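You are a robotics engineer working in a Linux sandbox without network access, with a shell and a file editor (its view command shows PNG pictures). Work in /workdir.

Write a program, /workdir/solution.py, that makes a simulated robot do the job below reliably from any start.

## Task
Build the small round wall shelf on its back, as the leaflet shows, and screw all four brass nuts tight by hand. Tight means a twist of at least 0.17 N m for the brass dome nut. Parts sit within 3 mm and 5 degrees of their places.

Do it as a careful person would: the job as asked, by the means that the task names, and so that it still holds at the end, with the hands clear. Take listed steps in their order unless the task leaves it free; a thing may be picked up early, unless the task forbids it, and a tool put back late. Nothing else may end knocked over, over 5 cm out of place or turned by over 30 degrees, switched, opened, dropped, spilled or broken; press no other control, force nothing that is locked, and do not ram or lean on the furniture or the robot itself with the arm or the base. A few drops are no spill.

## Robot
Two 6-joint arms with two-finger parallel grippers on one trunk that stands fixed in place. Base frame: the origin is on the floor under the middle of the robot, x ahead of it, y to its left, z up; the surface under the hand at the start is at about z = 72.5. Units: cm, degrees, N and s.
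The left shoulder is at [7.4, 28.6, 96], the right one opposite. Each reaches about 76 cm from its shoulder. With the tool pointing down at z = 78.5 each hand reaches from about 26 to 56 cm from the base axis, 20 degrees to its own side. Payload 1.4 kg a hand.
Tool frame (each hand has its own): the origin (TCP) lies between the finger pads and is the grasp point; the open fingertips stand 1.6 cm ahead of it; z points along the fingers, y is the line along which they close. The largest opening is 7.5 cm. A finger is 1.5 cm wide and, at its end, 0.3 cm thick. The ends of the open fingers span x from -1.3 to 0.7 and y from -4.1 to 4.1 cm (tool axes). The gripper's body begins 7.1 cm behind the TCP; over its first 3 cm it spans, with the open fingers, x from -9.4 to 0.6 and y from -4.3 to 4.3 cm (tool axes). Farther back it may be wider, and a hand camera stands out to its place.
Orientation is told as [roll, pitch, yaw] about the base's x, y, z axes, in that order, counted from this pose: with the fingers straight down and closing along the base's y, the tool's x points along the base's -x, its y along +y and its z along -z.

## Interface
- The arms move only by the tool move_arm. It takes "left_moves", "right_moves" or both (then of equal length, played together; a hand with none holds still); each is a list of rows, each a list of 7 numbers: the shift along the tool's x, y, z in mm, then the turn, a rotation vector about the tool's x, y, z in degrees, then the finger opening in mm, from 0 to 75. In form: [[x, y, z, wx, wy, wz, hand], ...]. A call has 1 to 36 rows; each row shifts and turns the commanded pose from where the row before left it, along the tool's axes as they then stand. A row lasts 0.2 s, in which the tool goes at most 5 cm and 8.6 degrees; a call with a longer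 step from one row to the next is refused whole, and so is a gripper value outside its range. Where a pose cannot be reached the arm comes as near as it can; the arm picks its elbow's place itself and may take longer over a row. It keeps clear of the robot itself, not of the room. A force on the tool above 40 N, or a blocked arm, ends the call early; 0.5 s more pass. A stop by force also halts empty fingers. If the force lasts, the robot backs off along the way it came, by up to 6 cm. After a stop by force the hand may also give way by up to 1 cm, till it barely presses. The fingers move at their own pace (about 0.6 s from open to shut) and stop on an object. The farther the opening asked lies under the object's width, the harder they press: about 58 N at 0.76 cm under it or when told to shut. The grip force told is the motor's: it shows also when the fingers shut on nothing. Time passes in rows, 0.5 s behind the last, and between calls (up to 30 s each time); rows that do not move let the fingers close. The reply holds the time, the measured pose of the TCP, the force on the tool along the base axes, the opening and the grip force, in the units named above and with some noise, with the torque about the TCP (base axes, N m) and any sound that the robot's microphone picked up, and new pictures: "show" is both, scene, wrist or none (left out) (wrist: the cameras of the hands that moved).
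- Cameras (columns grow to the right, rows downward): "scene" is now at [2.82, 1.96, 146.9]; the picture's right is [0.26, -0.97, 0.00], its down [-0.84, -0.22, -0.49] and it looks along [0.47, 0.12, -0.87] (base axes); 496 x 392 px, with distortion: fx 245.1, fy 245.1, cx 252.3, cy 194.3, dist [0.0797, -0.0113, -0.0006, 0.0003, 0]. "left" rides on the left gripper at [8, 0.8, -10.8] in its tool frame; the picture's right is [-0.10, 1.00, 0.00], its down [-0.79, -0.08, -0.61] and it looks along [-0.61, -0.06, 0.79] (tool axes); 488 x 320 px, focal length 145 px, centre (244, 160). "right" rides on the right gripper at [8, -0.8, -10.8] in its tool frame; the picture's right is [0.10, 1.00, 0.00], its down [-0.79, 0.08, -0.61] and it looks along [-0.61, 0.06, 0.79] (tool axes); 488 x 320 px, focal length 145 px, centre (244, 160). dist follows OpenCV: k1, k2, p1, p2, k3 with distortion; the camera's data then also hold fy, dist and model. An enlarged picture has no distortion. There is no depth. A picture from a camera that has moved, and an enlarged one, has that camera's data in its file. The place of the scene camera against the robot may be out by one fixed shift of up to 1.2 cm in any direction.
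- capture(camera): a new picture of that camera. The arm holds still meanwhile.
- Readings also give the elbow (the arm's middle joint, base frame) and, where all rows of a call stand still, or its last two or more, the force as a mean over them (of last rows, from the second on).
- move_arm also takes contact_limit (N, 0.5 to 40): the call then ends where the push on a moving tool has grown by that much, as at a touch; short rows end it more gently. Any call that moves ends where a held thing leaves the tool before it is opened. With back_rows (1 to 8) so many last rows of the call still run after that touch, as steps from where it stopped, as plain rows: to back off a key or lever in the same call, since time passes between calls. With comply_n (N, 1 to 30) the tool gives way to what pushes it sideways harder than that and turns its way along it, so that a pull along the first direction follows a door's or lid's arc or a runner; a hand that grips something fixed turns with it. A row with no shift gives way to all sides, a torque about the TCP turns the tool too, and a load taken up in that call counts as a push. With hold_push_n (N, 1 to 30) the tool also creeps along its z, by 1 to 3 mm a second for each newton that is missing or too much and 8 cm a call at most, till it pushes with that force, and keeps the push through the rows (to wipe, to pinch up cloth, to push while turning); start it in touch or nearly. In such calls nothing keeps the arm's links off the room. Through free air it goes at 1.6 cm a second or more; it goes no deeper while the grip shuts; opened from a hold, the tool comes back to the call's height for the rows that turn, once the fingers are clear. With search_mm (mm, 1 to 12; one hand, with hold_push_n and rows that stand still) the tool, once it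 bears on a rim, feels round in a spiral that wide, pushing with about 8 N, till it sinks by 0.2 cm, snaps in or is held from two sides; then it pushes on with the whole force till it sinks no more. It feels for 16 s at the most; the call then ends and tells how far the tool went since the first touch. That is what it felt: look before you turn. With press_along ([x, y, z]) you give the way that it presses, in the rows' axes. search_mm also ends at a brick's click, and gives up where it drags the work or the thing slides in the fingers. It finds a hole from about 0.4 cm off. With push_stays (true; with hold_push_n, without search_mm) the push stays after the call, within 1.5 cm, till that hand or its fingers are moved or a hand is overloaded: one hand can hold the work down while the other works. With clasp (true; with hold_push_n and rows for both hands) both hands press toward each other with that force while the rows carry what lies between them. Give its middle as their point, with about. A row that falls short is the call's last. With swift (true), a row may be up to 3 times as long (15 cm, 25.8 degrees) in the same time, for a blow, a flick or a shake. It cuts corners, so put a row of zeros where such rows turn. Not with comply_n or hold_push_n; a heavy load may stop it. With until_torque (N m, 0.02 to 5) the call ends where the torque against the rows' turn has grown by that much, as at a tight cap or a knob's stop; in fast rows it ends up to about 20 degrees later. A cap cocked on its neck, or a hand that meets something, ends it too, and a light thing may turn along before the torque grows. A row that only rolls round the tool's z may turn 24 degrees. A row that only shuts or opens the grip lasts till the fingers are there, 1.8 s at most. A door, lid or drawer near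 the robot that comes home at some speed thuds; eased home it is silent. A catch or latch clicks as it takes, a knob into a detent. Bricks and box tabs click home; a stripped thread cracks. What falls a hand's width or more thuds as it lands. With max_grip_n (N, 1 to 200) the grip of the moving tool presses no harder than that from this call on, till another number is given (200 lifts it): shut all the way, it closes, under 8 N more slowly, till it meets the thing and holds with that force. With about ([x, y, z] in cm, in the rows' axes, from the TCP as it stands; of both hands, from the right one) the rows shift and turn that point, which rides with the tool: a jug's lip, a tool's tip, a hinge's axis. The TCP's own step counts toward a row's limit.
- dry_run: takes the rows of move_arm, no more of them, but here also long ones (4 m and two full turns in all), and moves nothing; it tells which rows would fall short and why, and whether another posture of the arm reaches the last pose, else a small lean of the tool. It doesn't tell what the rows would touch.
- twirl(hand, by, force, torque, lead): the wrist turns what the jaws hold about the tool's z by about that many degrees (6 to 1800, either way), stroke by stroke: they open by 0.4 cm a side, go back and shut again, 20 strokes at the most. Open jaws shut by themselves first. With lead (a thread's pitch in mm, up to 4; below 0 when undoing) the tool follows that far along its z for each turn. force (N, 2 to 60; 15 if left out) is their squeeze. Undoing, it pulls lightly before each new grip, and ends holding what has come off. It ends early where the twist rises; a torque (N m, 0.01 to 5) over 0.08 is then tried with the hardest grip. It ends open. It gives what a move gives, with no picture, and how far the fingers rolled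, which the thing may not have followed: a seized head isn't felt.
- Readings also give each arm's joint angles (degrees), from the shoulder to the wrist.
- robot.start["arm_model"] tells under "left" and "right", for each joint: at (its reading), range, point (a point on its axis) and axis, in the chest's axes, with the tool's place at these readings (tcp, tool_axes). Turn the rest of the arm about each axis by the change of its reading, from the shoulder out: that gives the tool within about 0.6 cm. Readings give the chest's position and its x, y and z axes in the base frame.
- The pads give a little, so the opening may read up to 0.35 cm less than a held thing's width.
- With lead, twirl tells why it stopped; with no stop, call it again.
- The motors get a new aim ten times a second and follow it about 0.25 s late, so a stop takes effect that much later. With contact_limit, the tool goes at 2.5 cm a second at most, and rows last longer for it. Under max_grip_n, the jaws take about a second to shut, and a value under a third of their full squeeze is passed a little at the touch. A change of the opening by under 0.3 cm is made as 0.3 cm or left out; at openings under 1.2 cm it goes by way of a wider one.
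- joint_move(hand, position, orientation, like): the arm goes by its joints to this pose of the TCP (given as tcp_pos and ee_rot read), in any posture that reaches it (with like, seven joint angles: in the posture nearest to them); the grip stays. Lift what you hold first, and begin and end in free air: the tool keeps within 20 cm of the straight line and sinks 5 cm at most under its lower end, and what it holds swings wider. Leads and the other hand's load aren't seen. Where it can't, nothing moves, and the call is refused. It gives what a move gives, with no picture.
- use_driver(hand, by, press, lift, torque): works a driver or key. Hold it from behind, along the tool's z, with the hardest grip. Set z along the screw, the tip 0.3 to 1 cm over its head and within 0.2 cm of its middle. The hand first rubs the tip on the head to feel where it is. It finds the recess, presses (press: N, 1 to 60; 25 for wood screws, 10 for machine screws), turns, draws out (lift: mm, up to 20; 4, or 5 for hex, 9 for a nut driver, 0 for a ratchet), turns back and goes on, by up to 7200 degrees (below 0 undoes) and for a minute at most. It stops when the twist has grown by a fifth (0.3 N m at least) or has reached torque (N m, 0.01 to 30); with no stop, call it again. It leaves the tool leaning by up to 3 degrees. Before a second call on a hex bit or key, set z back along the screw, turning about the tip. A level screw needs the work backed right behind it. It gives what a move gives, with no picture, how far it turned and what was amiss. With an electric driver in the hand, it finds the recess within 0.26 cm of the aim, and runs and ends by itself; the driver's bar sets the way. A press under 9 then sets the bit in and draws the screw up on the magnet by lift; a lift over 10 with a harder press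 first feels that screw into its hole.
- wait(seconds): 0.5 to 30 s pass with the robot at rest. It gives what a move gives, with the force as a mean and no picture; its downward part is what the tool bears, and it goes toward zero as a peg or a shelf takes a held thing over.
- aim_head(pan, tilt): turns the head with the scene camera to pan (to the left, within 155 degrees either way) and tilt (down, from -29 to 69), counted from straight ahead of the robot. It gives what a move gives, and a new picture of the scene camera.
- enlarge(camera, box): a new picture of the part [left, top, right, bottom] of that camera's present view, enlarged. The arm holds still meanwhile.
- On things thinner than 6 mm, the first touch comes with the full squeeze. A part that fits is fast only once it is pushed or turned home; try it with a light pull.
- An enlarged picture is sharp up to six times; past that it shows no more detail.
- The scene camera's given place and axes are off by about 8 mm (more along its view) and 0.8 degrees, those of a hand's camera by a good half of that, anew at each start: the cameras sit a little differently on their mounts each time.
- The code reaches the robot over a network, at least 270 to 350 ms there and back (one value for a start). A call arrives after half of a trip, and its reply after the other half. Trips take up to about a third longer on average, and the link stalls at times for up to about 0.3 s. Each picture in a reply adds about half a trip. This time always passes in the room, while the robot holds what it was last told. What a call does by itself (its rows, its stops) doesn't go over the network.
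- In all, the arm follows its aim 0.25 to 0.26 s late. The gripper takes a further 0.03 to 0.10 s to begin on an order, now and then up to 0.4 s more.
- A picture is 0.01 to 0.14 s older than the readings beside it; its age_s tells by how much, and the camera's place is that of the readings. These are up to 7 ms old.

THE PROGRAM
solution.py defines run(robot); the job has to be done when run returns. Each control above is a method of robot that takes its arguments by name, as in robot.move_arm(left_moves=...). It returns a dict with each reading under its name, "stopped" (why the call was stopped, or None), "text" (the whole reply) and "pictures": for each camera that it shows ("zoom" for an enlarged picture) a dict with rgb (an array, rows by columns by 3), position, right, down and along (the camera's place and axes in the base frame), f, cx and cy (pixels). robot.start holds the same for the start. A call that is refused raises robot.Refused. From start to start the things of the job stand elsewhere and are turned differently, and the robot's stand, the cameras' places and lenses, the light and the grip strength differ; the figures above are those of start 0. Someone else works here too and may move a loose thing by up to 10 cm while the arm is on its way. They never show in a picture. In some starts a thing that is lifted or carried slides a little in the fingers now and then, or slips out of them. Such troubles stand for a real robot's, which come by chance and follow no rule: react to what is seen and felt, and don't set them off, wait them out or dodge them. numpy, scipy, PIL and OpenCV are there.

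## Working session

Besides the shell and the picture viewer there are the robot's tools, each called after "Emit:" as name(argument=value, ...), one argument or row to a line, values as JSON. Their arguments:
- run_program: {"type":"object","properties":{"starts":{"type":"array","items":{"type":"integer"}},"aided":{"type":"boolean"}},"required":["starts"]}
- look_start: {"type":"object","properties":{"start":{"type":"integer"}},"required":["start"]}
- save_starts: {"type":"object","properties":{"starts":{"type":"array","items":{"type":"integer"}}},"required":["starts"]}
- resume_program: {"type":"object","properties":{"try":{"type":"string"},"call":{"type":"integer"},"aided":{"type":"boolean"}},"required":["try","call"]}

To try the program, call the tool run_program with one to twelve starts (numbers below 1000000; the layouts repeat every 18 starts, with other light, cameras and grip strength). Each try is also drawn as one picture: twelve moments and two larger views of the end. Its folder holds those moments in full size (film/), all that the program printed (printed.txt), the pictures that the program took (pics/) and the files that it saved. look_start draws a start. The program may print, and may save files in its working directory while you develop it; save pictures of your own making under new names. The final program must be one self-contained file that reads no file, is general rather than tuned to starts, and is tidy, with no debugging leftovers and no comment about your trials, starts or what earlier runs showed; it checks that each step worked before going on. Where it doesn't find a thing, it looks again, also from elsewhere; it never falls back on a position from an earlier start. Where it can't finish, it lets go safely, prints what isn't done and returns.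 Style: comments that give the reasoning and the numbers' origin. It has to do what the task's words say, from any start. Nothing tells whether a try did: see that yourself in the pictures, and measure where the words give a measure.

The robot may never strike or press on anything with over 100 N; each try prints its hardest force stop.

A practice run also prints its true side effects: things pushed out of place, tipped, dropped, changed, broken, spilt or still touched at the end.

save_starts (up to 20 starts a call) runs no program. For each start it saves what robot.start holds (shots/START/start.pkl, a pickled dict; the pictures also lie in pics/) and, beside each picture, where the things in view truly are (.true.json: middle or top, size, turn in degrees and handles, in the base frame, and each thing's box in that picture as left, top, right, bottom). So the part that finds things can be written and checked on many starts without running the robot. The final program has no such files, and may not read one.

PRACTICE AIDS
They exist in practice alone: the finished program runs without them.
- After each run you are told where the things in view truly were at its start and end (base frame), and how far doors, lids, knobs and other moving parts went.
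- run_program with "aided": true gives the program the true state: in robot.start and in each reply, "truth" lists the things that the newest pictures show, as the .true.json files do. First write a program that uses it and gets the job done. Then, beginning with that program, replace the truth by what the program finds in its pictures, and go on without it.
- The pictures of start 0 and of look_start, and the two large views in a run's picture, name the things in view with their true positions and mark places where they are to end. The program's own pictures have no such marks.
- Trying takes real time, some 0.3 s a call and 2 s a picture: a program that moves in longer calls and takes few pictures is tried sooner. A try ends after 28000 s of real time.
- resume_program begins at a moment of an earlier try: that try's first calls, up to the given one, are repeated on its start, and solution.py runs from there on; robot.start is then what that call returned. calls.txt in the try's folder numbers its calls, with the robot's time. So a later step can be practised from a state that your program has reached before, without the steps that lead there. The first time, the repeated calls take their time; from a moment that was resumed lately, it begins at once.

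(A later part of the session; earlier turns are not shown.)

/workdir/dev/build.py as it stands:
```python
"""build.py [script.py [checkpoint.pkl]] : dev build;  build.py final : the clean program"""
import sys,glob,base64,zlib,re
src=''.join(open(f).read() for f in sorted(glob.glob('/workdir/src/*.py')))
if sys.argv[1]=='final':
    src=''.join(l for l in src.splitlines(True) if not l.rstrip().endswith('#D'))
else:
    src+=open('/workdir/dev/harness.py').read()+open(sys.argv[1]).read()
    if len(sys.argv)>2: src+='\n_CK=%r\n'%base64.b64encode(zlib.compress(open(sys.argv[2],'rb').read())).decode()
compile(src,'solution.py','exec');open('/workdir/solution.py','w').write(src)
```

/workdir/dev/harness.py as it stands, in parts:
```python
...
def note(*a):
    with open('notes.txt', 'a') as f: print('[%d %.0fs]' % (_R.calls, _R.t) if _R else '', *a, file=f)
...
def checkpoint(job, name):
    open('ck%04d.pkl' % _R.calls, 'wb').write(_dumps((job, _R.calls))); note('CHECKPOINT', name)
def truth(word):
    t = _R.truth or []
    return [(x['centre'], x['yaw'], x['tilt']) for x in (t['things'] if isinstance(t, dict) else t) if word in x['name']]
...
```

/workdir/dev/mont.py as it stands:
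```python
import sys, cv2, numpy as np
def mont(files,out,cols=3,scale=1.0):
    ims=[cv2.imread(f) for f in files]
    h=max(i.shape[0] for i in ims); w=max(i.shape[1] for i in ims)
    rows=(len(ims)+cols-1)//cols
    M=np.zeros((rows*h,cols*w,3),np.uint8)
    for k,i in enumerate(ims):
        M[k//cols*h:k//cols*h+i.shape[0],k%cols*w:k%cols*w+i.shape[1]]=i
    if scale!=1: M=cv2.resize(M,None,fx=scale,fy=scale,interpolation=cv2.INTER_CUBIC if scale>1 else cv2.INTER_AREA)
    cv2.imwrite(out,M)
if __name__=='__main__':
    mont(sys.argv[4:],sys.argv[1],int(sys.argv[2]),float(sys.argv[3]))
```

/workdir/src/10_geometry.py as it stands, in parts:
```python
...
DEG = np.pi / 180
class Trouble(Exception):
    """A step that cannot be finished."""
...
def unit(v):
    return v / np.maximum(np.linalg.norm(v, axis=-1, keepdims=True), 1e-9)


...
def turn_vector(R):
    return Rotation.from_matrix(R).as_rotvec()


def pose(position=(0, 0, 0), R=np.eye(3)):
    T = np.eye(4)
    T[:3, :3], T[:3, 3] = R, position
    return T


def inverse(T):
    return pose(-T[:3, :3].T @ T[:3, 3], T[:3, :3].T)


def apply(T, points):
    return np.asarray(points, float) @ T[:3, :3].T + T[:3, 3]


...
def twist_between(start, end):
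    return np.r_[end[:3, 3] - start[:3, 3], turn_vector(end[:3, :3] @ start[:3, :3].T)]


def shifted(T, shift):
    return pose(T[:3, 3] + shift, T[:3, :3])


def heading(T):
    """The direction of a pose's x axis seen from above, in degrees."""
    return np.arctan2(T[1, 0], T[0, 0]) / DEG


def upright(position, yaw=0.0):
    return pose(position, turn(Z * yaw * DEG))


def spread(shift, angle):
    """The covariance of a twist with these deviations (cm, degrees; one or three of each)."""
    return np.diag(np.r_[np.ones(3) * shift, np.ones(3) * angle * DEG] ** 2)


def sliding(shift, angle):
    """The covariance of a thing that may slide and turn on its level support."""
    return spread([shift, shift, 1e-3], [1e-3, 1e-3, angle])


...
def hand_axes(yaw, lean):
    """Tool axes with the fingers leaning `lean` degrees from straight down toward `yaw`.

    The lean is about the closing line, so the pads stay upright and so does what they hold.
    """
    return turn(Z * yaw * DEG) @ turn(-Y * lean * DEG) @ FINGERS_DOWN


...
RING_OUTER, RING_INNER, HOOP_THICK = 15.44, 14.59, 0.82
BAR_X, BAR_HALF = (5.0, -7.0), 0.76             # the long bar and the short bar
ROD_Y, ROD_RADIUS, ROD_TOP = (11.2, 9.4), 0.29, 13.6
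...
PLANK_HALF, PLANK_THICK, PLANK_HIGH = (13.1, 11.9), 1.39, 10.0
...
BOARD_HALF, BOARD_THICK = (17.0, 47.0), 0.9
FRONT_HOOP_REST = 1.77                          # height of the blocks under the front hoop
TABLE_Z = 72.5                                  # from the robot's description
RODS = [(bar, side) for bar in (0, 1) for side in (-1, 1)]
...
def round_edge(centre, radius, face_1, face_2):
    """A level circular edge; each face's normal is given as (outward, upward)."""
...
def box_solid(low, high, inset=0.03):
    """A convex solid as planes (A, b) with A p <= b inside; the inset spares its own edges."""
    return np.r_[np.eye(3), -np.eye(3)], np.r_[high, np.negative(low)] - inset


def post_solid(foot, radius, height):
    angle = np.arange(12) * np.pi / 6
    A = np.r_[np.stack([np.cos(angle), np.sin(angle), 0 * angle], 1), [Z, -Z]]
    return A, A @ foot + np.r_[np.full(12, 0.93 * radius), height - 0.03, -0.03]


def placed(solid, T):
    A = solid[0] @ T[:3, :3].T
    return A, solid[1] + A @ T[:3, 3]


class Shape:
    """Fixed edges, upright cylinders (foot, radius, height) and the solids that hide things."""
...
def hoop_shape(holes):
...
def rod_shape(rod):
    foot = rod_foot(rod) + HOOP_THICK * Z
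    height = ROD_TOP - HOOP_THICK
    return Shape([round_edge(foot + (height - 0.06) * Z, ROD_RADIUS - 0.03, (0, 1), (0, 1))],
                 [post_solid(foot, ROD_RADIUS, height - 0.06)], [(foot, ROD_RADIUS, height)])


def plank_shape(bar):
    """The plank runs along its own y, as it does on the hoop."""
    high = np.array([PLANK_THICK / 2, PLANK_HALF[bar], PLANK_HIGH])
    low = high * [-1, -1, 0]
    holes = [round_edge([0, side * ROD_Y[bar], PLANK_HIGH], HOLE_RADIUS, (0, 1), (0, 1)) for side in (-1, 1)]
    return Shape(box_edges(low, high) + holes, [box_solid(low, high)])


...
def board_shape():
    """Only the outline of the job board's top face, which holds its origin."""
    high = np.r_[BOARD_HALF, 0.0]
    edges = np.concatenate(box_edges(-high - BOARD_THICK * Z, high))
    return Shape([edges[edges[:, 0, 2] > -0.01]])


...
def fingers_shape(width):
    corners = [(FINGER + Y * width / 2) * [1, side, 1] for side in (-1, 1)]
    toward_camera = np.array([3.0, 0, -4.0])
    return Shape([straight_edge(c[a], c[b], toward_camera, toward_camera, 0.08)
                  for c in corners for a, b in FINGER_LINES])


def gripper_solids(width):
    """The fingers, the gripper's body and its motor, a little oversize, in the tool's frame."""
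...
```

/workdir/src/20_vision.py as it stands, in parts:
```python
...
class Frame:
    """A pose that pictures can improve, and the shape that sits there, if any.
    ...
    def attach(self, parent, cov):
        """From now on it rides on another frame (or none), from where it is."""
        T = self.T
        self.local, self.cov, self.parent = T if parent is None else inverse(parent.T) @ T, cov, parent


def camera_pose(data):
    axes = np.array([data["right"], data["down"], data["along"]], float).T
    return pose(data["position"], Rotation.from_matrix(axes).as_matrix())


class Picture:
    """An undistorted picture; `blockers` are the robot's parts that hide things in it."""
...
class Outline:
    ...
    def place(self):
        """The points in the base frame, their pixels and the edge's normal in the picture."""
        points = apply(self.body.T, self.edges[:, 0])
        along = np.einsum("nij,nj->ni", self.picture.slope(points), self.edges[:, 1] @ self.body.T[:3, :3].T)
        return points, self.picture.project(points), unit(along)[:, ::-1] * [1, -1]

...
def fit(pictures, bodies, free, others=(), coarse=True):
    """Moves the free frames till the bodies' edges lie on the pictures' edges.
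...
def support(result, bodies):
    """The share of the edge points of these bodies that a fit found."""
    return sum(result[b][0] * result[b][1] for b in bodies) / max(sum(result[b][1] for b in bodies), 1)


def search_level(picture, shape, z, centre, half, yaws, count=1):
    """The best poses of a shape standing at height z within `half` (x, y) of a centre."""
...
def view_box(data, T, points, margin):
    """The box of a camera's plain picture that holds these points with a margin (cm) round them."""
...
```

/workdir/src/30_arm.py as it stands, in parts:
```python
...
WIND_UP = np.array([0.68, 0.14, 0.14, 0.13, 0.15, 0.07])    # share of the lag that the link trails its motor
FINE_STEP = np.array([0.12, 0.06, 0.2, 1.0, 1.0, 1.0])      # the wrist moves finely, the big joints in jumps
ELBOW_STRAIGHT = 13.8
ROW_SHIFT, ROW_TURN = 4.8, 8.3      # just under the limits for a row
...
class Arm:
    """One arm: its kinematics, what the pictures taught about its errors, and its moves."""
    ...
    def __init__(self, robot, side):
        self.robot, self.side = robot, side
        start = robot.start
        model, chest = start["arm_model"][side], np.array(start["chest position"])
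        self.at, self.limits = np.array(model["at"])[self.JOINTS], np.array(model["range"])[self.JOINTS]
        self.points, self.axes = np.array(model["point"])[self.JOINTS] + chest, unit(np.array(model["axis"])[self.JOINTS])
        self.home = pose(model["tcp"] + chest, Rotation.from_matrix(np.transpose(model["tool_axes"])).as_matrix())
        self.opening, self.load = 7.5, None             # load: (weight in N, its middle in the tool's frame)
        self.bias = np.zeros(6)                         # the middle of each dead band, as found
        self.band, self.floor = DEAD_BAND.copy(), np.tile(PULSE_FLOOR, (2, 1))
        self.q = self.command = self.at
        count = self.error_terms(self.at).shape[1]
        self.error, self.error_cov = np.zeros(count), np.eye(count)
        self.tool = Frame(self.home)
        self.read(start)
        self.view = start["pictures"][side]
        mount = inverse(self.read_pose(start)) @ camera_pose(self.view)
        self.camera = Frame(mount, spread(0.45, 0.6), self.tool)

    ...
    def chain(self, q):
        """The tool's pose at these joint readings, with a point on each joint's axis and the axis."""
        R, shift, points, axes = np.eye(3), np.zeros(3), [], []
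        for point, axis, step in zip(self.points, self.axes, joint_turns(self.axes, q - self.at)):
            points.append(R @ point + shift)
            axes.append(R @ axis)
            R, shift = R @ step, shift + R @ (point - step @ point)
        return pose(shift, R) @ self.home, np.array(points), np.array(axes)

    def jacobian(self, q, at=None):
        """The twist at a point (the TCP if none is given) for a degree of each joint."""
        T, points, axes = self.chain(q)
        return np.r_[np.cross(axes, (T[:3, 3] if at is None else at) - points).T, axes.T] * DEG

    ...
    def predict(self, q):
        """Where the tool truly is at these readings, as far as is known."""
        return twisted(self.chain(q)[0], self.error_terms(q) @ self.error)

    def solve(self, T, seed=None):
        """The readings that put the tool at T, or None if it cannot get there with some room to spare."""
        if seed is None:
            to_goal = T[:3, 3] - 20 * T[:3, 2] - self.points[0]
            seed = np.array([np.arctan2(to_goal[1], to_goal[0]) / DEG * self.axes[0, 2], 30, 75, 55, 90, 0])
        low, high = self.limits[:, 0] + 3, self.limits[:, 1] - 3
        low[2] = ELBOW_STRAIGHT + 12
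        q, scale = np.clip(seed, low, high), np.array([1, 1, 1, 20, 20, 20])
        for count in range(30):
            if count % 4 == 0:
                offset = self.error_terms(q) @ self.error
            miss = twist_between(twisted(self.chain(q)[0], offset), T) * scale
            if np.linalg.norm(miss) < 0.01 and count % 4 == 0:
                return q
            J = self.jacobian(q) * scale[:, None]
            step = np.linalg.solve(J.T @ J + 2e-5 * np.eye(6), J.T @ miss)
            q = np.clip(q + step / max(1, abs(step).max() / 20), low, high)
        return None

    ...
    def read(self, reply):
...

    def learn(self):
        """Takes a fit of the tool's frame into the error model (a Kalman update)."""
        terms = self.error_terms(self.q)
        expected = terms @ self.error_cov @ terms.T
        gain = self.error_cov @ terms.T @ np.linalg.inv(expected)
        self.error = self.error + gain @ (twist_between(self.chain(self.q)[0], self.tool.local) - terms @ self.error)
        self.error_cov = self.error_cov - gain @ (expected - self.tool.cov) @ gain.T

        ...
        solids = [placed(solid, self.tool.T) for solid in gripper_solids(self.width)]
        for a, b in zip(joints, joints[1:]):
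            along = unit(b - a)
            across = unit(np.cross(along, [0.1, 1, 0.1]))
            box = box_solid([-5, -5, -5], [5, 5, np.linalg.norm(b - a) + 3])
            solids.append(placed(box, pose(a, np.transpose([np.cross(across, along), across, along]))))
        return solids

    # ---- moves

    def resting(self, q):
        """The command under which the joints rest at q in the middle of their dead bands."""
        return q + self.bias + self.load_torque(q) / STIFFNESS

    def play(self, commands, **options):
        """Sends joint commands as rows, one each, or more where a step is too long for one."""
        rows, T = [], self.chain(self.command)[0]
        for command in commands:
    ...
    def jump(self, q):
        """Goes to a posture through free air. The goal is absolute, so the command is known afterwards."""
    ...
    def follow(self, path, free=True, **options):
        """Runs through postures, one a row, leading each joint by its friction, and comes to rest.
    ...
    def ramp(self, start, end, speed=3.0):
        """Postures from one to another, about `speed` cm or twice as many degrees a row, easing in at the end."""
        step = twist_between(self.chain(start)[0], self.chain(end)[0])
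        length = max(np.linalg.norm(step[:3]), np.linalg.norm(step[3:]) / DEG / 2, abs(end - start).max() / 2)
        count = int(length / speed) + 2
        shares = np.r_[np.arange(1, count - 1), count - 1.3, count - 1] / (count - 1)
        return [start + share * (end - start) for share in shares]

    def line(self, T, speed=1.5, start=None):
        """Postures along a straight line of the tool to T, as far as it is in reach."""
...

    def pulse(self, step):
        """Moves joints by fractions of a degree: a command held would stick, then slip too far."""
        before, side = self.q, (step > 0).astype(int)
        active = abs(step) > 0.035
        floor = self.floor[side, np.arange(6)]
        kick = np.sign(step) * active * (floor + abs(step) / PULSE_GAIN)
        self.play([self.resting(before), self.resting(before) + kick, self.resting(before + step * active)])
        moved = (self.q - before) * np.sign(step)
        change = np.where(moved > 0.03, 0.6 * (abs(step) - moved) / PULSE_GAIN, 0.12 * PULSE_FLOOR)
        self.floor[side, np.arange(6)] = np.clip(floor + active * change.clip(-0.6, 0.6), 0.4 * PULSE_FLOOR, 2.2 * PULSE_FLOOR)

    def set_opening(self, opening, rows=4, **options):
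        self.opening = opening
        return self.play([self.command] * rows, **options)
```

View /workdir/dev/m.png

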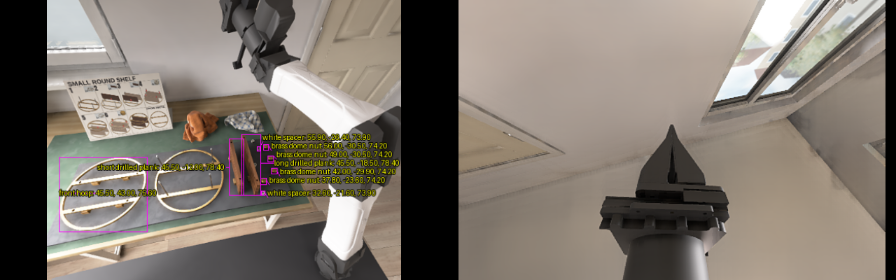

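```bash
cd /workdir; python3 - <<'E'
s=open('src/10_geometry.py').read()
s+='''

def gripper_points(width, camera):
    """Points over the outside of the fingers, the gripper and its camera, in the tool's frame."""
    outline = [[0.6, 0.3, 1.65], [-0.45, 0.3, 1.65], [0.6, 0, 1.65], [-0.45, 0, 1.65], [0.6, 0.55, 0.3],
               [-1.7, 0.55, 0.4], [0.6, 0.8, -1], [-2.6, 0.8, -1], [0.6, 1.5, -2.7], [-3.7, 1.5, -2.8],
               [0.6, 2.2, -4.3], [-4.6, 2.2, -4.3], [0.6, 2.2, -6], [-6, 2.2, -6]]
    fingers = [(np.array(outline) + Y * width / 2) * [1, side, 1] for side in (-1, 1)]
    body = [[x, y, z] for x in (-9.4, -6, -2.7, 0.6) for y in np.linspace(-5, 5, 9) for z in (-7.1, -11)]
    motor = [[-4.4 + 3.6 * np.cos(a), 3.6 * np.sin(a), z] for a in np.arange(8) * np.pi / 4 for z in (-14, -19, -24)]
    cube = [apply(camera, [x, y, z]) for x in (-1.4, 0, 1.4) for y in (-1.4, 1.4) for z in (-2.6, 0.2)]
    return np.concatenate([*fingers, body, motor, cube])


def clearance(points, solids):
    """How far the nearest of the points is from the nearest of the solids (never overrated)."""
    return min((points @ A.T - b).max(1).min() for A, b in solids)


# The plate that carries both arms, as the head camera shows it.
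PLATE = box_solid([-20, -42, 86], [15.8, 42, 89.5])
'''
open('src/10_geometry.py','w').write(s)
s=open('src/30_arm.py').read()
s=s.replace('''    def set_opening(''','''    def miss(self, T, at, gap=None):
        """The twist that a point of the tool lacks to be at T, and how the joints change it.

        With a `gap`, the tool is to stand that far above T, on the arc along which the
        shoulder alone will lower it.
        """
        here = apply(self.tool.T, at)
        miss, J = np.r_[apply(T, at) - here, twist_between(self.tool.T, T)[3:]], self.jacobian(self.q, here)
        if gap is not None:
            along_arc = np.eye(6) - np.outer(J[:, 1] / J[2, 1] * [1, 1, 0, 1, 1, 1], np.eye(6)[2])
            miss, J = along_arc @ miss + gap * np.eye(6)[2], along_arc @ J
        return miss, J

    def settle(self, T, tolerance, at=np.zeros(3), gap=None, tries=7):
        """Steers by the readings till the tool is at T within a tolerance (three shifts, three turns).

        The wrist moves finely and the big joints in jumps, so as few of those as will do are used.
        """
        scale = 1 / (np.array(tolerance) * [1, 1, 1, DEG, DEG, DEG])
        for attempt in range(tries + 1):
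            miss, J = self.miss(T, at, gap)
            miss, J = miss * scale, J * scale[:, None]
            note('   settle', miss / scale / [1, 1, 1, DEG, DEG, DEG])  #D
            if abs(miss).max() < 1 or attempt == tries:
                return abs(miss).max()
            for joints in ([3, 4, 5], [2, 3, 4, 5], [0, 2, 3, 4, 5], range(6)):
                step, part = np.zeros(6), J[:, joints]
                step[joints] = np.linalg.solve(part.T @ part + 0.02 * np.eye(len(joints)), part.T @ miss)
                if abs(miss - J @ step).max() < 0.75:
                    break
            before = self.q  #D
            if abs(step).max() > 1.3:
                self.follow(self.ramp(self.q, self.q + step / max(1, abs(step).max() / 12)))
            else:
                self.pulse(step)
            note('      step', step, 'got', self.q - before)  #D

    def set_opening(''')
s=s.replace("FINE_STEP = np.array([0.12, 0.06, 0.2, 1.0, 1.0, 1.0])      # the wrist moves finely, the big joints in jumps\n","")
s=s.replace("self.opening, self.load = 7.5, None             # load: (weight in N, its middle in the tool's frame)","self.opening, self.held = 7.5, None\n        self.load = None                                # (weight in N, its middle in the tool's frame)")
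s=s.replace('''    # ---- moves
''','''    def points(self, width=None):
        """Points over the hand and what it holds, in the tool's frame."""
        points = gripper_points(self.width if width is None else width, self.camera.local)
        if self.held is not None:
            points = np.r_[points, apply(self.held.local, self.held.shape.edges[::9, 0])]
        return points

    # ---- moves
''')
s=s.replace("self.points, self.axes = ","self.pivots, self.axes = ").replace("zip(self.points, self.axes","zip(self.pivots, self.axes").replace("self.points[0]","self.pivots[0]")
s=s.replace('''    def pulse(self''','''    def rise(self, q, height):
        """Postures that take the hand straight up till all of it is above a height; out of reach, on an arc."""
        points = self.points()
        T = self.predict(q)
        lack = height - apply(T, points)[:, 2].min()
        path = [q] + (self.line(shifted(T, lack * Z), 2.0, q)[0] if lack > 0.3 else [])
        while apply(self.predict(path[-1]), points)[:, 2].min() < height - 0.4 and len(path) < 25:
            path.append(path[-1] - 2 * np.eye(6)[1])
        return path

    def pulse(self''')
open('src/30_arm.py','w').write(s)
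E
cat > src/40_cell.py <<'E'


# ---------------------------------------------------------------- knowing where things are

BOARD_Z = TABLE_Z + BOARD_THICK
HEAD_PAN, HEAD_TILT = 6, 56                         # takes in all of the table that the arms can reach
WORK_CENTRE, WORK_HALF = (44, 10), (27, 55)         # that part of the table
PARKED = np.array([-57.7, 19, 82, 77, 90, -17])     # either arm, out to its side and out of the head's view
SEEN = 0.55                                         # share of a thing's edges that shows it is there


def outline_points(*bodies):
    return np.concatenate([apply(body.T, body.shape.edges[::5, 0]) for body in bodies])


def block_points(T, half_x, half_y, height):
    return apply(T, [[x, y, z] for x in (-half_x, half_x) for y in (-half_y, half_y) for z in (0, height)])


class Cell:
    """The robot, its cameras and the things on the table."""

    def __init__(self, robot):
        self.robot = robot
        self.left, self.right = self.arms = Arm(robot, "left"), Arm(robot, "right")
        self.things = []

    def add(self, shape, T, cov=None, parent=None):
        self.things.append(Frame(T, cov, parent, shape))
        return self.things[-1]

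    def photo(self, arm=None, points=None, margin=2.0):
        """A picture by an arm's camera, or the head's, enlarged to these points."""
        view, camera = (self.head_view, self.head) if arm is None else (arm.view, arm.camera)
        box = [0, 0, *view["rgb"].shape[1::-1]] if points is None else view_box(view, camera.T, points, margin)
        data = self.robot.enlarge(camera="scene" if arm is None else arm.side, box=box)["pictures"]["zoom"]
        blockers = [PLATE] + [solid for other in self.arms if other is not arm for solid in other.solids()]
        if arm is not None:
            blockers += [placed(solid, arm.tool.T) for solid in gripper_solids(arm.width)]
        return Picture(data, camera, blockers)

    def look(self, arm, pictures, loose=(), bodies=None, coarse=True):
        """Fits the hand's pose, and the `loose` frames, to pictures; a fit that fails is undone."""
        bodies = self.things if bodies is None else bodies
        free = [arm.tool, *loose]
        before = [(frame.local, frame.cov) for frame in free]
        for wider in (1, 3, 8):
            for frame, (local, cov) in zip(free, before):
                frame.local, frame.cov = local, cov * wider
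            result = fit(pictures, bodies, free, self.things, coarse or wider > 1)
            if support(result, bodies) > SEEN:
                arm.doubt(wider)
                arm.learn()
                return result
        for frame, (local, cov) in zip(free, before):
            frame.local, frame.cov = local, cov
        return None

    # ---- the first look round

    def calibrate_camera(self, arm):
        """Finds how the hand's camera sits, from the outline of the fingers at two openings."""
        pictures, fingers = [], []
        for opening in (7.0, 2.0):
            arm.set_opening(opening)
            fingers.append(Frame(np.eye(4), parent=arm.tool, shape=fingers_shape(arm.width)))
            pictures.append(self.photo(arm, outline_points(fingers[-1]), 1.0))
            pictures[-1].blockers, pictures[-1].only = [], fingers[-1]
        return support(fit(pictures, fingers, [arm.camera]), fingers) > SEEN

    def find_hoops(self, wide):
        """Both hoops, the one with the rods first, each with its picture."""
        ring = Shape([round_edge(HOOP_THICK * Z, radius, (0, 1), (0, 1)) for radius in (RING_INNER, RING_OUTER)])
        found = []
        for T in search_level(wide, ring, BOARD_Z, WORK_CENTRE, WORK_HALF, [0], 2):
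            picture = self.photo(points=block_points(T, 16, 16, 8), margin=1)
            T, = search_level(picture, hoop_shape(False), BOARD_Z, T[:2, 3], (1.5, 1.5), range(-180, 180, 4))
            hoop = Frame(T, shape=hoop_shape(False))
            rods = [Frame(np.eye(4), parent=hoop, shape=rod_shape(rod)) for rod in RODS]
            for bodies, cov in (([hoop], spread([0.8, 0.6, 1.5], [0.7, 0.7, 2])), ([hoop, *rods], spread(0.3, 0.5))):
                hoop.cov = cov
                result = fit([picture], bodies, [hoop])
            if result[hoop][0] < SEEN:
                raise Trouble("the two hoops were not found")
            found.append((support(result, rods), hoop.T, picture))
        return [item[1:] for item in sorted(found, key=lambda item: -item[0])]

    def find_plank(self, bar, picture, centre, half, yaws):
        """The best fit of one plank standing on edge, clear of the things already known."""
        known = [placed(solid, thing.T) for thing in self.things for solid in thing.shape.solids]
        found = []
        for T in search_level(picture, plank_shape(bar), BOARD_Z, centre, half, yaws, 5):
            plank = Frame(T, spread([0.6, 0.6, 0.02], [0.4, 0.1, 3]), shape=plank_shape(bar))
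            if clearance(outline_points(plank), known) > 1:
                found.append((fit([picture], [plank], [plank], self.things)[plank][0], plank))
        return max(found, key=lambda item: item[0], default=(0, None))

    def survey(self):
        """Finds the big parts and the board, and from them the head camera's true place."""
        self.head_view = self.robot.aim_head(pan=HEAD_PAN, tilt=HEAD_TILT)["pictures"]["scene"]
        self.head = Frame(camera_pose(self.head_view))
        wide = self.photo()
        (back, back_picture), (front, front_picture) = self.find_hoops(wide)

        # The back hoop lies on the level board: that takes out the camera's errors of height and tilt.
        level = upright([*back[:2, 3], BOARD_Z], heading(back))
        correction = level @ inverse(back)
        self.head.local = correction @ self.head.local
        self.hoop = self.add(hoop_shape(False), level)
        self.rods = {rod: self.add(rod_shape(rod), np.eye(4), parent=self.hoop) for rod in RODS}
        front = correction @ front
        self.front = self.add(hoop_shape(True), upright([*front[:2, 3], BOARD_Z + FRONT_HOOP_REST], heading(front)),
                              spread([0.6, 0.6, 0.3], [0.3, 0.3, 1]))
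        fit([front_picture], [self.front], [self.front])

        # The board runs through both hoops; the planks stand on it beyond the back hoop.
        along = unit((self.front.T - level)[:2, 3])
        yaw = np.arctan2(-along[0], along[1]) / DEG
        T, = search_level(wide, board_shape(), BOARD_Z, level[:2, 3], (8, 14), yaw + np.arange(-6, 7, 2))
        self.board = self.add(board_shape(), T, sliding(0.6, 1.2))
        fit([wide], [self.board], [self.board], self.things)
        centre = level[:2, 3] - 27 * along
        picture = self.photo(points=block_points(upright([*centre, BOARD_Z], yaw), 17, 11, 8), margin=1)
        self.planks = []
        for bar in (0, 1):
            share, plank = self.find_plank(bar, picture, centre, (12, 16), yaw + 90 + np.arange(-24, 25, 6))
            if share < SEEN:
                raise Trouble("a plank was not found")
            self.things.append(plank)
            self.planks.append(plank)

        free = [self.hoop, self.front, self.board, *self.planks]
        for frame in free:
            frame.cov = sliding(0.1, 0.3)
        self.head.cov = spread(0.3, 0.3)
        for frame in (self.front, *self.planks):
            frame.cov = spread([0.1, 0.1, 0.03], [0.2, 0.1, 0.3])
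        fit([back_picture, front_picture, picture, wide], self.things, [self.head, *free], coarse=False)

    # ---- getting about

    def big_obstacles(self, arm):
        """What a travelling hand keeps clear of, in bulk."""
        board = self.board.T
        solids = [PLATE, box_solid([-200, -200, 0], [200, 200, BOARD_Z + 2.7]),
                  placed(post_solid(np.zeros(3), RING_OUTER, ROD_TOP + 0.8), self.hoop.T),
                  placed(box_solid([BOARD_HALF[0] + 4, -90, -1], [90, 90, 8]), board),      # what lies behind the board
                  placed(box_solid([BOARD_HALF[0] + 11, -90, -1], [90, 90, 35]), board)]    # the leaflet
        return solids + [placed(plank.shape.solids[0], plank.T) for plank in self.planks if plank is not arm.held]

    def travel(self, arm, goal):
        """Goes to a posture, over the top of what is in the way."""
        solids, points = self.big_obstacles(arm), arm.points(max(arm.opening, arm.width))
        routes = []
        for height in (0, *(BOARD_Z + np.array([6, 12.5, 17, 20, 24]))):
            up, down = arm.rise(arm.q, height), arm.rise(goal, height)[::-1]
            across = arm.ramp(up[-1], down[0], 4.0)
            room = min(clearance(apply(arm.predict(q), points), solids) for q in arm.ramp(up[-1], down[0], 2.0))
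            routes.append((room, up[1:] + across + down[1:]))
            if room > 2:
                break
        room, path = max(routes, key=lambda route: route[0])
        note('travel', arm.side, goal, 'room %.1f' % room, len(path))  #D
        if not arm.follow(path):
            raise Trouble(f"the {arm.side} arm was stopped on its way")

    def park(self, arm):
        self.travel(arm, PARKED)
E
python3 - <<'E'
s=open('/workdir/src/30_arm.py').read()
s=s.replace('''    def learn(self):''','''    def doubt(self, factor):
        self.error_cov = self.error_cov * factor

    def learn(self):''')
open('/workdir/src/30_arm.py','w').write(s)
E
cat > src/50_job.py <<'E'


# ---------------------------------------------------------------- the job

PLANK_WEIGHT = (2.1, 1.9)       # N, from how far the arm sags under each


class Job(Cell):

    def prepare(self):
        for arm in self.arms:
            arm.follow(arm.ramp(arm.q, PARKED, 4.0))
            arm.jump(PARKED)
            arm.bias[:] = 0
            if not self.calibrate_camera(arm):
                raise Trouble(f"the {arm.side} camera does not show its fingers")
        self.survey()

    def seat_of_plank(self, bar):
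        return self.hoop.T @ pose([BAR_X[bar], 0, HOOP_THICK])

    def plan_plank_grip(self, arm, bar):
        """The hand's pose in the plank's frame: as upright and as near the middle as reach allows."""
        plank, seat = self.planks[bar], self.seat_of_plank(bar)
        others = [solid for solid in (placed(p.shape.solids[0], p.T) for p in self.planks if p is not plank)]
        points, options = arm.points(3.5), []
        for lean in range(10, 71, 5):
            for offset in (0, 2, 4, 6, 8, 10):
                depth = min(2.2, 7.1 * np.cos(lean * DEG) - 0.6 * np.sin(lean * DEG) - 1.4)
                options.append((lean + 2.5 * offset, pose([0, -offset, PLANK_HIGH - depth], hand_axes(90, lean))))
        for _, grip in sorted(options, key=lambda option: option[0]):
            poses = [plank.T @ grip, seat @ grip, shifted(seat @ grip, (ROD_TOP + 1) * Z)]
            if clearance(apply(grip, points), plank.shape.solids) < 0.7:
                continue
            if any(clearance(apply(T, points), [PLATE, *others]) < 1.5 for T in poses):
                continue
            postures = [arm.solve(T) for T in poses]
            if all(q is not None and q[2] > ELBOW_STRAIGHT + 24 for q in postures):
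                note('grip', _, grip[:3, 3], postures)  #D
                return grip
        raise Trouble("no grip on the plank is in reach")

    def take_plank(self, arm, bar):
        plank = self.planks[bar]
        # A plank is the same either way round: its own y is taken to point away from the arm.
        if (plank.T[:3, 3] - arm.pivots[0]) @ plank.T[:3, 1] < 0:
            plank.local = plank.local @ upright(np.zeros(3), 180)
        grip = self.plan_plank_grip(arm, bar)
        arm.opening = 4.5
        for height in (8.0, 4.7):
            self.travel(arm, arm.solve(shifted(plank.T @ grip, height * Z)))
            plank.cov = sliding(0.05, 0.1)
            self.look(arm, [self.photo(arm, outline_points(*self.planks, self.hoop), 1)], [plank])
        arm.settle(shifted(plank.T @ grip, 4.7 * Z), (0.4, 0.4, 0.6, 2, 2, 2))
        arm.follow(arm.line(plank.T @ grip)[0])
        self.look(arm, [self.photo(arm, outline_points(plank), 1)], [plank])
        arm.settle(plank.T @ grip, (0.15, 0.15, 0.3, 0.7, 0.7, 0.7))
        arm.set_opening(0, 6)
        note('width', arm.width)  #D
        plank.attach(arm.tool, spread([0.15, 0.1, 0.15], [1, 0.7, 1]))
        arm.held, arm.load = plank, (PLANK_WEIGHT[bar], apply(plank.local, PLANK_HIGH / 2 * Z))
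        self.look(arm, [self.photo(arm, outline_points(plank), 1)], [plank])
        note('grip is', twist_between(inverse(grip), plank.local) / [1, 1, 1, DEG, DEG, DEG])  #D
        arm.follow(arm.line(shifted(arm.tool.T, 4 * Z), 0.8)[0])
E
cat > dev/s1.py <<'E'
def where(j, p, word):
    note(word, 'est', apply(p.T, [0, 0, 5]), turn_vector(p.T[:3, :3]) / DEG, 'truth', truth(word), 'hoop', j.hoop.T[:3, 3], heading(j.hoop.T), truth('back'))
def dev_run(robot, j):
    j = Job(robot); j.prepare(); checkpoint(j, 'survey')
    a = j.right; p = j.planks[0]
    where(j, p, 'long'); where(j, j.planks[1], 'short'); note('board', j.board.T[:3, 3], 'front', j.front.T[:3, 3])
    j.take_plank(a, 0); note('bias', a.bias); checkpoint(j, 'lifted')
    hover = shifted(j.seat_of_plank(0), (ROD_TOP - HOOP_THICK + 2) * Z)
    j.travel(a, a.solve(hover @ inverse(p.local))); note('bias', a.bias)
    p.cov = spread([0.1, 0.05, 0.1], [0.5, 0.7, 0.5])
    j.look(a, [j.photo(a, outline_points(p, j.hoop), 1), j.photo(None, outline_points(p, j.hoop), 1)], [p])
    robot.move_arm(right_moves=[[0,0,0,0,0,0,0]], show='scene'); where(j, p, 'long')
    checkpoint(j, 'hover')
E
python3 dev/build.py dev/s1.py
```

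```text
(no output)
```

Emit:
run_program(
  starts=[0,4,14],
  aided=true,
)

```text
start 0: the program ran to its end; ended at 58 s after 31 calls; force stops 0; side effects: hoop long is still touched; picture: runs/012_start0/film.png
truly, at the start (base frame, cm): front hoop middle [45.5, 43.0, 75.6], turned -90.0 degrees; long drilled plank middle [45.5, -18.5, 78.4], turned 180.0 degrees; short drilled plank middle [45.5, -12.0, 78.4], turned 180.0 degrees; white spacer middle [32.6, -21.6, 73.9], turned 126.0 degrees; white spacer middle [55.9, -26.4, 73.9], turned 21.0 degrees; white spacer middle [61.1, -24.9, 73.9], turned -155.0 degrees; white spacer middle [46.6, -22.1, 73.9], turned 16.0 degrees; brass dome nut middle [37.8, -23.6, 74.2], turned 25.0 degrees; brass dome nut middle [42.0, -30.5, 74.2], turned 90.0 degrees; brass dome nut middle [49.0, -30.5, 74.2], turned 90.0 degrees; brass dome nut middle [56.0, -30.5, 74.2], turned 90.0 degrees; back hoop middle [45.5, 9.0, 80.2], turned -90.0 degrees; hoop shelf job board middle [45.5, 13.0, 74.0], turned -90.0 degrees
truly, at the end (base frame, cm): front hoop middle [45.5, 43.0, 75.6], turned -90.0 degrees; long drilled plank middle [50.2, 9.0, 93.3], turned -91.0 degrees; short drilled plank middle [45.5, -12.0, 78.4], turned -180.0 degrees; white spacer middle [32.6, -21.6, 73.9], turned 126.0 degrees; white spacer middle [55.9, -26.4, 73.9], turned 21.0 degrees; white spacer middle [61.1, -24.9, 73.9], turned -155.0 degrees; white spacer middle [46.6, -22.1, 73.9], turned 16.0 degrees; brass dome nut middle [37.8, -23.6, 74.2], turned 25.0 degrees; brass dome nut middle [42.0, -30.5, 74.2], turned 90.0 degrees; brass dome nut middle [49.0, -30.5, 74.2], turned 90.0 degrees; brass dome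 nut middle [56.0, -30.5, 74.2], turned 90.0 degrees; back hoop middle [45.5, 9.0, 80.2], turned -90.0 degrees; hoop shelf job board middle [45.5, 13.0, 74.0], turned -90.0 degrees; orange t-shirt middle [76.8, 2.4, 75.7], its own corners (two of the hem, then the upper outer ends) [[68.9, 2.0, 72.6], [76.1, 2.8, 72.6], [81.7, -7.4, 72.6], [71.3, 10.1, 72.6]], the middle of its top edge [85.2, 0.2, 73.0], 21% lying open; checked duster middle [76.5, -22.7, 74.6], its own corners [[74.1, -24.3, 72.6], [79.2, -14.0, 72.6], [79.1, -18.6, 76.9], [67.9, -33.7, 72.6]], 21% lying open

start 4: the program ran to its end; ended at 57 s after 32 calls; force stops 0; side effects: hoop long is still touched; picture: runs/012_start4/film.png
truly, at the start (base frame, cm): front hoop middle [35.5, 43.0, 75.6], turned -90.0 degrees; long drilled plank middle [35.5, -18.5, 78.4], turned 180.0 degrees; short drilled plank middle [35.5, -12.0, 78.4], turned 180.0 degrees; white spacer middle [28.9, -24.6, 73.9], turned 67.0 degrees; white spacer middle [25.2, -23.3, 73.9], turned 180.0 degrees; white spacer middle [36.0, -25.3, 73.9], turned 101.0 degrees; white spacer middle [35.1, -21.6, 73.9], turned -82.0 degrees; brass dome nut middle [21.0, -25.2, 74.2], turned -130.0 degrees; brass dome nut middle [27.8, -31.3, 74.2], turned 164.0 degrees; brass dome nut middle [39.0, -30.5, 74.2], turned 90.0 degrees; brass dome nut middle [46.0, -30.5, 74.2], turned 90.0 degrees; back hoop middle [35.5, 9.0, 80.2], turned -90.0 degrees; hoop shelf job board middle [35.5, 13.0, 74.0], turned -90.0 degrees
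truly, at the end (base frame, cm): front hoop middle [35.5, 43.0, 75.6], turned -90.0 degrees; long drilled plank middle [41.6, 8.8, 93.4], turned -92.0 degrees; short drilled plank middle [35.5, -12.0, 78.4], turned -180.0 degrees; white spacer middle [28.9, -24.6, 73.9], turned 67.0 degrees; white spacer middle [25.2, -23.3, 73.9], turned 180.0 degrees; white spacer middle [35.1, -21.6, 73.9], turned -82.0 degrees; brass dome nut middle [21.0, -25.2, 74.2], turned -130.0 degrees; brass dome nut middle [27.8, -31.3, 74.2], turned 165.0 degrees; brass dome nut middle [39.0, -30.5, 74.2], turned 90.0 degrees; brass dome nut middle [46.0, -30.5, 74.2], turned 90.0 degrees; back hoop middle [35.5, 9.0, 80.2], turned -90.0 degrees; hoop shelf job board middle [35.5, 13.0, 74.0], turned -90.0 degrees; orange t-shirt middle [66.8, 2.4, 75.7], its own corners (two of the hem, then the upper outer ends) [[58.9, 2.0, 72.6], [66.1, 2.8, 72.6], [71.7, -7.4, 72.6], [61.3, 10.1, 72.6]], the middle of its top edge [75.2, 0.2, 73.0], 21% lying open; checked duster middle [66.5, -22.7, 74.6], its own corners [[64.1, -24.3, 72.6], [69.2, -14.0, 72.6], [69.1, -18.6, 76.9], [57.9, -33.7, 72.6]], 21% lying open

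start 14: the program ran to its end; ended at 51 s after 29 calls; force stops 0; side effects: hoop long is still touched; picture: runs/012_start14/film.png
truly, at the start (base frame, cm): front hoop middle [45.5, 33.0, 75.6], turned -90.0 degrees; long drilled plank middle [45.5, -28.5, 78.4], turned 180.0 degrees; short drilled plank middle [45.5, -22.0, 78.4], turned 180.0 degrees; white spacer middle [44.6, -32.7, 73.9], turned -61.0 degrees; white spacer middle [51.6, -35.8, 73.9], turned -64.0 degrees; brass dome nut middle [34.0, -41.0, 74.2], turned 133.0 degrees; brass dome nut middle [42.0, -40.5, 74.2], turned 90.0 degrees; brass dome nut middle [49.0, -40.5, 74.2], turned 90.0 degrees; brass dome nut middle [56.0, -40.5, 74.2], turned 90.0 degrees; back hoop middle [45.5, -1.0, 80.2], turned -90.0 degrees; hoop shelf job board middle [45.5, 3.0, 74.0], turned -90.0 degrees
truly, at the end (base frame, cm): front hoop middle [45.5, 33.0, 75.6], turned -90.0 degrees; long drilled plank middle [45.9, -28.5, 82.9], turned -180.0 degrees; short drilled plank middle [45.5, -22.0, 78.4], turned -180.0 degrees; white spacer middle [44.6, -32.7, 73.9], turned -61.0 degrees; white spacer middle [51.6, -35.8, 73.9], turned -64.0 degrees; white spacer middle [58.4, -35.9, 73.9], turned -29.0 degrees; brass dome nut middle [34.0, -41.0, 74.2], turned 133.0 degrees; brass dome nut middle [42.0, -40.5, 74.2], turned 90.0 degrees; brass dome nut middle [49.0, -40.5, 74.2], turned 90.0 degrees; brass dome nut middle [56.0, -40.5, 74.2], turned 90.0 degrees; back hoop middle [45.5, -1.0, 80.2], turned -90.0 degrees; hoop shelf job board middle [45.5, 3.0, 74.0], turned -90.0 degrees; checked duster middle [76.5, -32.7, 74.6], its own corners [[74.1, -34.3, 72.6], [79.2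, -24.0, 72.6], [79.1, -28.6, 76.9], [67.9, -43.7, 72.6]], 21% lying open; orange t-shirt middle [76.8, -7.6, 75.7], its own corners (two of the hem, then the upper outer ends) [[68.9, -8.0, 72.6], [76.1, -7.2, 72.6], [81.7, -17.4, 72.6], [71.3, 0.1, 72.6]], the middle of its top edge [85.2, -9.8, 73.0], 21% lying open
Traceback (most recent call last):
  File "solution.py", line 1174, in run
    try: dev_run(_R, job)
         ~~~~~~~^^^^^^^^^
  File "solution.py", line 1184, in dev_run
    j.travel(a, a.solve(hover @ inverse(p.local))); note('bias', a.bias)
    ~~~~~~~~^^^^^^^^^^^^^^^^^^^^^^^^^^^^^^^^^^^^^^
  File "solution.py", line 1023, in travel
    up, down = arm.rise(arm.q, height), arm.rise(goal, height)[::-1]
                                        ~~~~~~~~^^^^^^^^^^^^^^
  File "solution.py", line 810, in rise
    T = self.predict(q)
  File "solution.py", line 652, in predict
    return twisted(self.chain(q)[0], self.error_terms(q) @ self.error)
                   ~~~~~~~~~~^^^
  File "solution.py", line 616, in chain
    for point, axis, step in zip(self.pivots, self.axes, joint_turns(self.axes, q - self.at)):
                                                                                ~~^~~~~~~~~
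TypeError: unsupported operand type(s) for -: 'NoneType' and 'float'
```

```bash
cd /workdir; for s in 0 4 14; do echo == $s; sed -n '/CHECKPOINT survey/,$p' runs/012_start$s/notes.txt | cut -c1-260 | head -32; done; python3 dev/mont.py dev/m.png 1 0.8 $(for s in 0 4; do ls runs/012_start$s/fit*.jpg | tail -1; done)
```

```text
== 0
[17 22s] CHECKPOINT survey
[17 22s] long est [ 45.13 -19.14  78.4 ] [-0.09  0.06 89.82] truth [([45.5, -18.5, 78.4], 180.0, 0)] hoop [45.21  8.44 73.4 ] -0.12530134380986743 []
[17 22s] short est [ 45.17 -12.65  78.4 ] [-0.23  0.17 89.77] truth [([45.5, -12.0, 78.4], 180.0, 0)] hoop [45.21  8.44 73.4 ] -0.12530134380986743 []
[17 22s] board [45.05 12.45 73.4 ] front [45.32 42.49 75.14]
[17 22s] grip 55.0 [ 0.  -2.   7.8] [array([ 21.83,  17.31, 142.77, -27.93, 106.76,  14.5 ]), array([ 30.95,  55.93,  67.33,  25.15,  49.  , -46.84]), array([ 30.95,  52.31,  40.41,  55.69,  49.  , -46.84])]
[17 22s] travel right [ 21.83   2.12 135.82  -5.78 106.76  14.5 ] room 4.2 13
[19 34s] fit0019_018 0.3s 0.92/395 0.57/99 0.71/84 0.56/43 0.58/106 0.82/267 0.80/373 | [-0.3  -1.05 -1.01 -0.85  3.23  0.05] [ 0.01  0.04  0.   -0.    0.    0.03]
[19 34s] travel right [ 23.8    6.57 140.03 -17.43 108.49  15.61] room 2.5 3
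[21 37s] fit0021_019 0.2s 0.86/184 0.62/50 0.64/74 0.60/47 0.65/77 0.75/294 0.84/297 | [ 0.02 -0.05 -0.04 -0.14 -0.01  0.04] [-0.02  0.   -0.   -0.   -0.   -0.05]
[21 37s]    settle [ 0.19  0.2   0.63  0.42 -1.28 -0.48]
[22 39s]       step [ 0.    0.    0.   -1.09  0.11  0.36] got [-0.03 -0.01  0.01 -1.49  0.37  0.58]
[22 39s]    settle [-0.3   0.08  0.24 -0.36  0.2   0.19]
[24 42s] fit0024_020 0.1s 0.71/7 0.42/81 0.95/55 0.75/110 | [ 0.14 -0.1   0.04  0.04 -0.11 -0.28] [ 0.01 -0.02 -0.   -0.   -0.    0.02]
[24 42s]    settle [ 0.05  0.12  0.13 -0.06 -0.35  0.31]
[25 45s] width 1.36
[26 45s] fit0026_021 0.1s 0.71/7 0.34/83 0.91/53 0.75/118 | [-0.01 -0.   -0.02 -0.01  0.04  0.02] [ 0.   -0.01 -0.03 -0.5  -0.12  0.22]
[26 45s] grip is [-0.13  0.1  -0.04 -0.68 -0.43 -0.03]
[27 48s] bias [ 0.16 -0.1  -0.11  0.2   0.31  0.05]
[27 48s] CHECKPOINT lifted
[27 48s] travel right [ 32.68  49.32  44.27  50.51  50.61 -45.28] room 2.4 21
[28 55s] bias [ 0.09 -0.28 -0.42  0.76  0.06 -0.19]
[30 55s] fit0030_022 0.3s 0.95/1517 0.87/100 0.87/92 0.90/115 0.66/172 0.91/490 0.49/216 0.96/378 0.96/348 | [-0.42 -0.22 -0.11 -1.28  0.66 -0.31] [-0.12 -0.05  0.04  0.29  0.04  0.04]
[31 58s] long est [49.93  8.41 93.29] [-1.6   0.54 -1.05] truth [([50.2, 9.0, 93.3], -91.0, 1)] hoop [45.21  8.44 73.4 ] -0.12530134380986743 [([45.5, 9.0, 80.2], -90.0, 0)]
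[31 58s] CHECKPOINT hover
== 4
[17 23s] CHECKPOINT survey
[17 23s] long est [ 35.87 -18.24  78.4 ] [-0.11  0.1  90.22] truth [([35.5, -18.5, 78.4], 180.0, 0)] hoop [35.76  9.31 73.4 ] 0.2726562350205362 []
[17 23s] short est [ 35.87 -11.76  78.4 ] [-0.18  0.13 90.25] truth [([35.5, -12.0, 78.4], 180.0, 0)] hoop [35.76  9.31 73.4 ] 0.2726562350205362 []
[17 23s] board [35.58  7.68 73.4 ] front [35.6  43.34 75.17]
[17 23s] grip 35.0 [ 0.  -2.   7.8] [array([ 26.74,   6.46, 142.41,   3.85, 103.  ,  23.32]), array([ 43.33,  47.17,  76.17,  35.15,  68.56, -42.83]), array([ 43.33,  44.32,  47.53,  66.64,  68.56, -42.83])]
[17 23s] travel right [ 26.73  -5.27 132.19  25.8  103.    23.31] room 4.1 12
[19 33s] fit0019_016 0.3s 0.97/629 0.75/116 0.84/110 0.91/152 0.89/167 0.62/137 0.98/128 0.87/292 | [-0.1   0.98  1.22  2.02 -5.2   0.38] [-0.    0.    0.   -0.    0.    0.05]
[19 33s] travel right [ 24.53   2.88 134.03  21.04 101.62  21.9 ] room 2.5 3
[21 36s] fit0021_017 0.2s 0.97/530 0.79/66 0.85/55 1.00/85 0.87/86 0.79/121 0.89/271 0.82/303 | [-0.15  0.05 -0.06 -0.   -0.01  0.29] [ 0.01 -0.01 -0.    0.    0.   -0.02]
[21 36s]    settle [ 0.51 -0.05  0.77  0.72 -0.65 -0.07]
[22 38s]       step [ 0.    0.   -1.52  1.17  0.52  0.06] got [-0.01  0.   -2.17  1.62  0.5   0.05]
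[22 38s]    settle [-0.23 -0.24 -0.14  0.84  0.06  0.22]
[24 41s] fit0024_018 0.1s 0.94/143 0.73/26 1.00/21 1.00/22 0.76/79 0.79/295 0.88/175 | [-0.03 -0.02  0.08  0.01 -0.08  0.06] [ 0.01  0.   -0.   -0.   -0.    0.  ]
[24 41s]    settle [ 0.24  0.41  0.21  0.76 -0.46  0.09]
[25 43s]       step [ 0.    0.    0.   -0.9  -0.8   0.14] got [-0.    0.01 -0.05 -1.06 -0.81  0.08]
[25 43s]    settle [-0.1  -0.01  0.09 -0.41  0.24 -0.19]
[26 45s] width 1.38
[27 45s] fit0027_019 0.1s 0.96/150 0.75/28 0.85/26 1.00/25 0.77/84 0.82/173 0.89/190 | [-0.02  0.03 -0.    0.02  0.01  0.06] [-0.05 -0.    0.06  0.02  0.02 -0.02]
[27 45s] grip is [ 0.02 -0.04 -0.07  0.45  0.26 -0.03]
[28 49s] bias [-0.32  0.02 -0.3   0.2   0.15 -0.33]
[28 49s] CHECKPOINT lifted
[28 49s] travel right [ 41.29  52.31  35.86  76.42  67.56 -44.08] room 2.7 21
[29 55s] bias [-0.15 -0.27  0.45 -0.03 -0.01 -0.62]
[31 55s] fit0031_020 0.4s 0.92/1567 0.66/103 0.94/102 0.87/171 0.89/171 0.92/651 0.57/247 0.91/470 0.97/312 | [ 0.54 -0.11 -1.07 -0.86 -0.5  -0.51] [ 0.   -0.01  0.02  0.06 -0.01 -0.03]
[32 57s] long est [41.97  9.14 93.34] [-0.45 -1.17 -1.28] truth [([41.6, 8.8, 93.4], -92.0, 1)] hoop [35.76  9.31 73.4 ] 0.2726562350205362 [([35.5, 9.0, 80.2], -90.0, 0)]
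[32 57s] CHECKPOINT hover
== 14
[17 22s] CHECKPOINT survey
[17 22s] long est [ 44.47 -28.99  78.4 ] [ 0.02 -0.02 89.61] truth [([45.5, -28.5, 78.4], 180.0, 0)] hoop [44.66 -1.43 73.4 ] -0.3893453846624087 []
[17 22s] short est [ 44.53 -22.49  78.4 ] [-0.19  0.12 89.65] truth [([45.5, -22.0, 78.4], 180.0, 0)] hoop [44.66 -1.43 73.4 ] -0.3893453846624087 []
[17 22s] board [41.89  2.54 73.4 ] front [44.91 32.64 75.13]
[17 22s] grip 40.0 [ 0.  -2.   7.8] [array([  1.96,  14.81, 134.85,  -4.64,  91.32,   1.94]), array([ 25.27,  49.61,  72.33,  41.19,  58.87, -59.62]), array([ 25.27,  48.01,  41.59,  73.53,  58.87, -59.62])]
[17 22s] travel right [  1.96   3.42 126.05  15.54  91.32   1.94] room 4.1 11
[19 32s] fit0019_015 0.3s 0.75/534 0.70/117 0.72/67 0.91/91 0.65/17 0.18/104 0.94/224 0.76/337 | [-1.38 -0.31  1.02  1.84 -3.41 -3.92] [-0.01  0.    0.   -0.    0.    0.  ]
[19 32s] travel right [  2.63  13.15 124.84  10.47  90.85  -1.73] room 2.5 4
[21 36s] fit0021_016 0.2s 0.85/448 0.77/61 0.41/56 0.96/54 0.65/51 0.30/94 0.90/277 0.70/313 | [-0.1  -0.04 -0.26 -0.06  0.12 -0.07] [ 0.01  0.01  0.   -0.    0.    0.  ]
[21 36s]    settle [ 0.36  0.15  0.89  0.02 -1.12  0.81]
[22 39s]       step [ 0.    0.   -1.6   1.34 -0.55 -0.56] got [-0.13  0.02 -1.37  0.99 -0.61 -0.6 ]
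[22 39s]    settle [-0.12  0.1   0.33 -0.16 -0.76  0.09]
[24 41s] fit0024_017 0.1s 0.59/17 0.44/59 0.79/214 0.83/141 | [-0.12 -0.03  0.08 -0.    0.01 -0.05] [ 0. -0.  0.  0.  0. -0.]
[24 41s]    settle [ 0.29  0.02  0.22 -0.04 -0.57  0.05]
[25 43s]       step [ 0.    0.    0.   -0.74 -0.01 -0.07] got [-0.08 -0.04  0.03 -1.19 -0.07 -0.3 ]
[25 43s]    settle [-0.16  0.07  0.    0.05  0.63 -0.16]
[26 45s]       step [ 0.    0.    0.    0.46 -0.12  0.22] got [-0.01  0.01 -0.02  0.26 -0.07  0.09]
[26 45s]    settle [-0.07  0.05  0.05 -0.05  0.38 -0.12]
[27 47s] width 1.38
[28 47s] fit0028_018 0.1s 0.71/14 0.61/46 0.89/123 0.93/160 | [-0.01  0.03  0.01 -0.01 -0.02  0.06] [ 0.08 -0.03 -0.09 -0.32  0.07  0.13]
[28 47s] grip is [ 0.17  0.04 -0.19 -0.23  0.45  0.13]
[29 51s] bias [-0.02  0.01 -0.28  0.31  0.   -0.32]
[29 51s] CHECKPOINT lifted
[29 51s] Traceback (most recent call last):
  File "solution.py", line 1174, in run
    try: dev_run(_R, job)
         ~~~~~~~^^^^^^^^^
  File "solution.py", line 1184, in dev_run
    j.travel(a, a.solve(hover @ inverse(p.local))); note('bias', a.bias)
    ~~~~~~~~^^^^^^^^^^^^^^^^^^^^^^^^^^^^^^^^^^^^^^
  File "solution.py", line 1023, in travel
    up, down = arm.rise(arm.q, height), arm.rise(goal, height)[::-1]
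```

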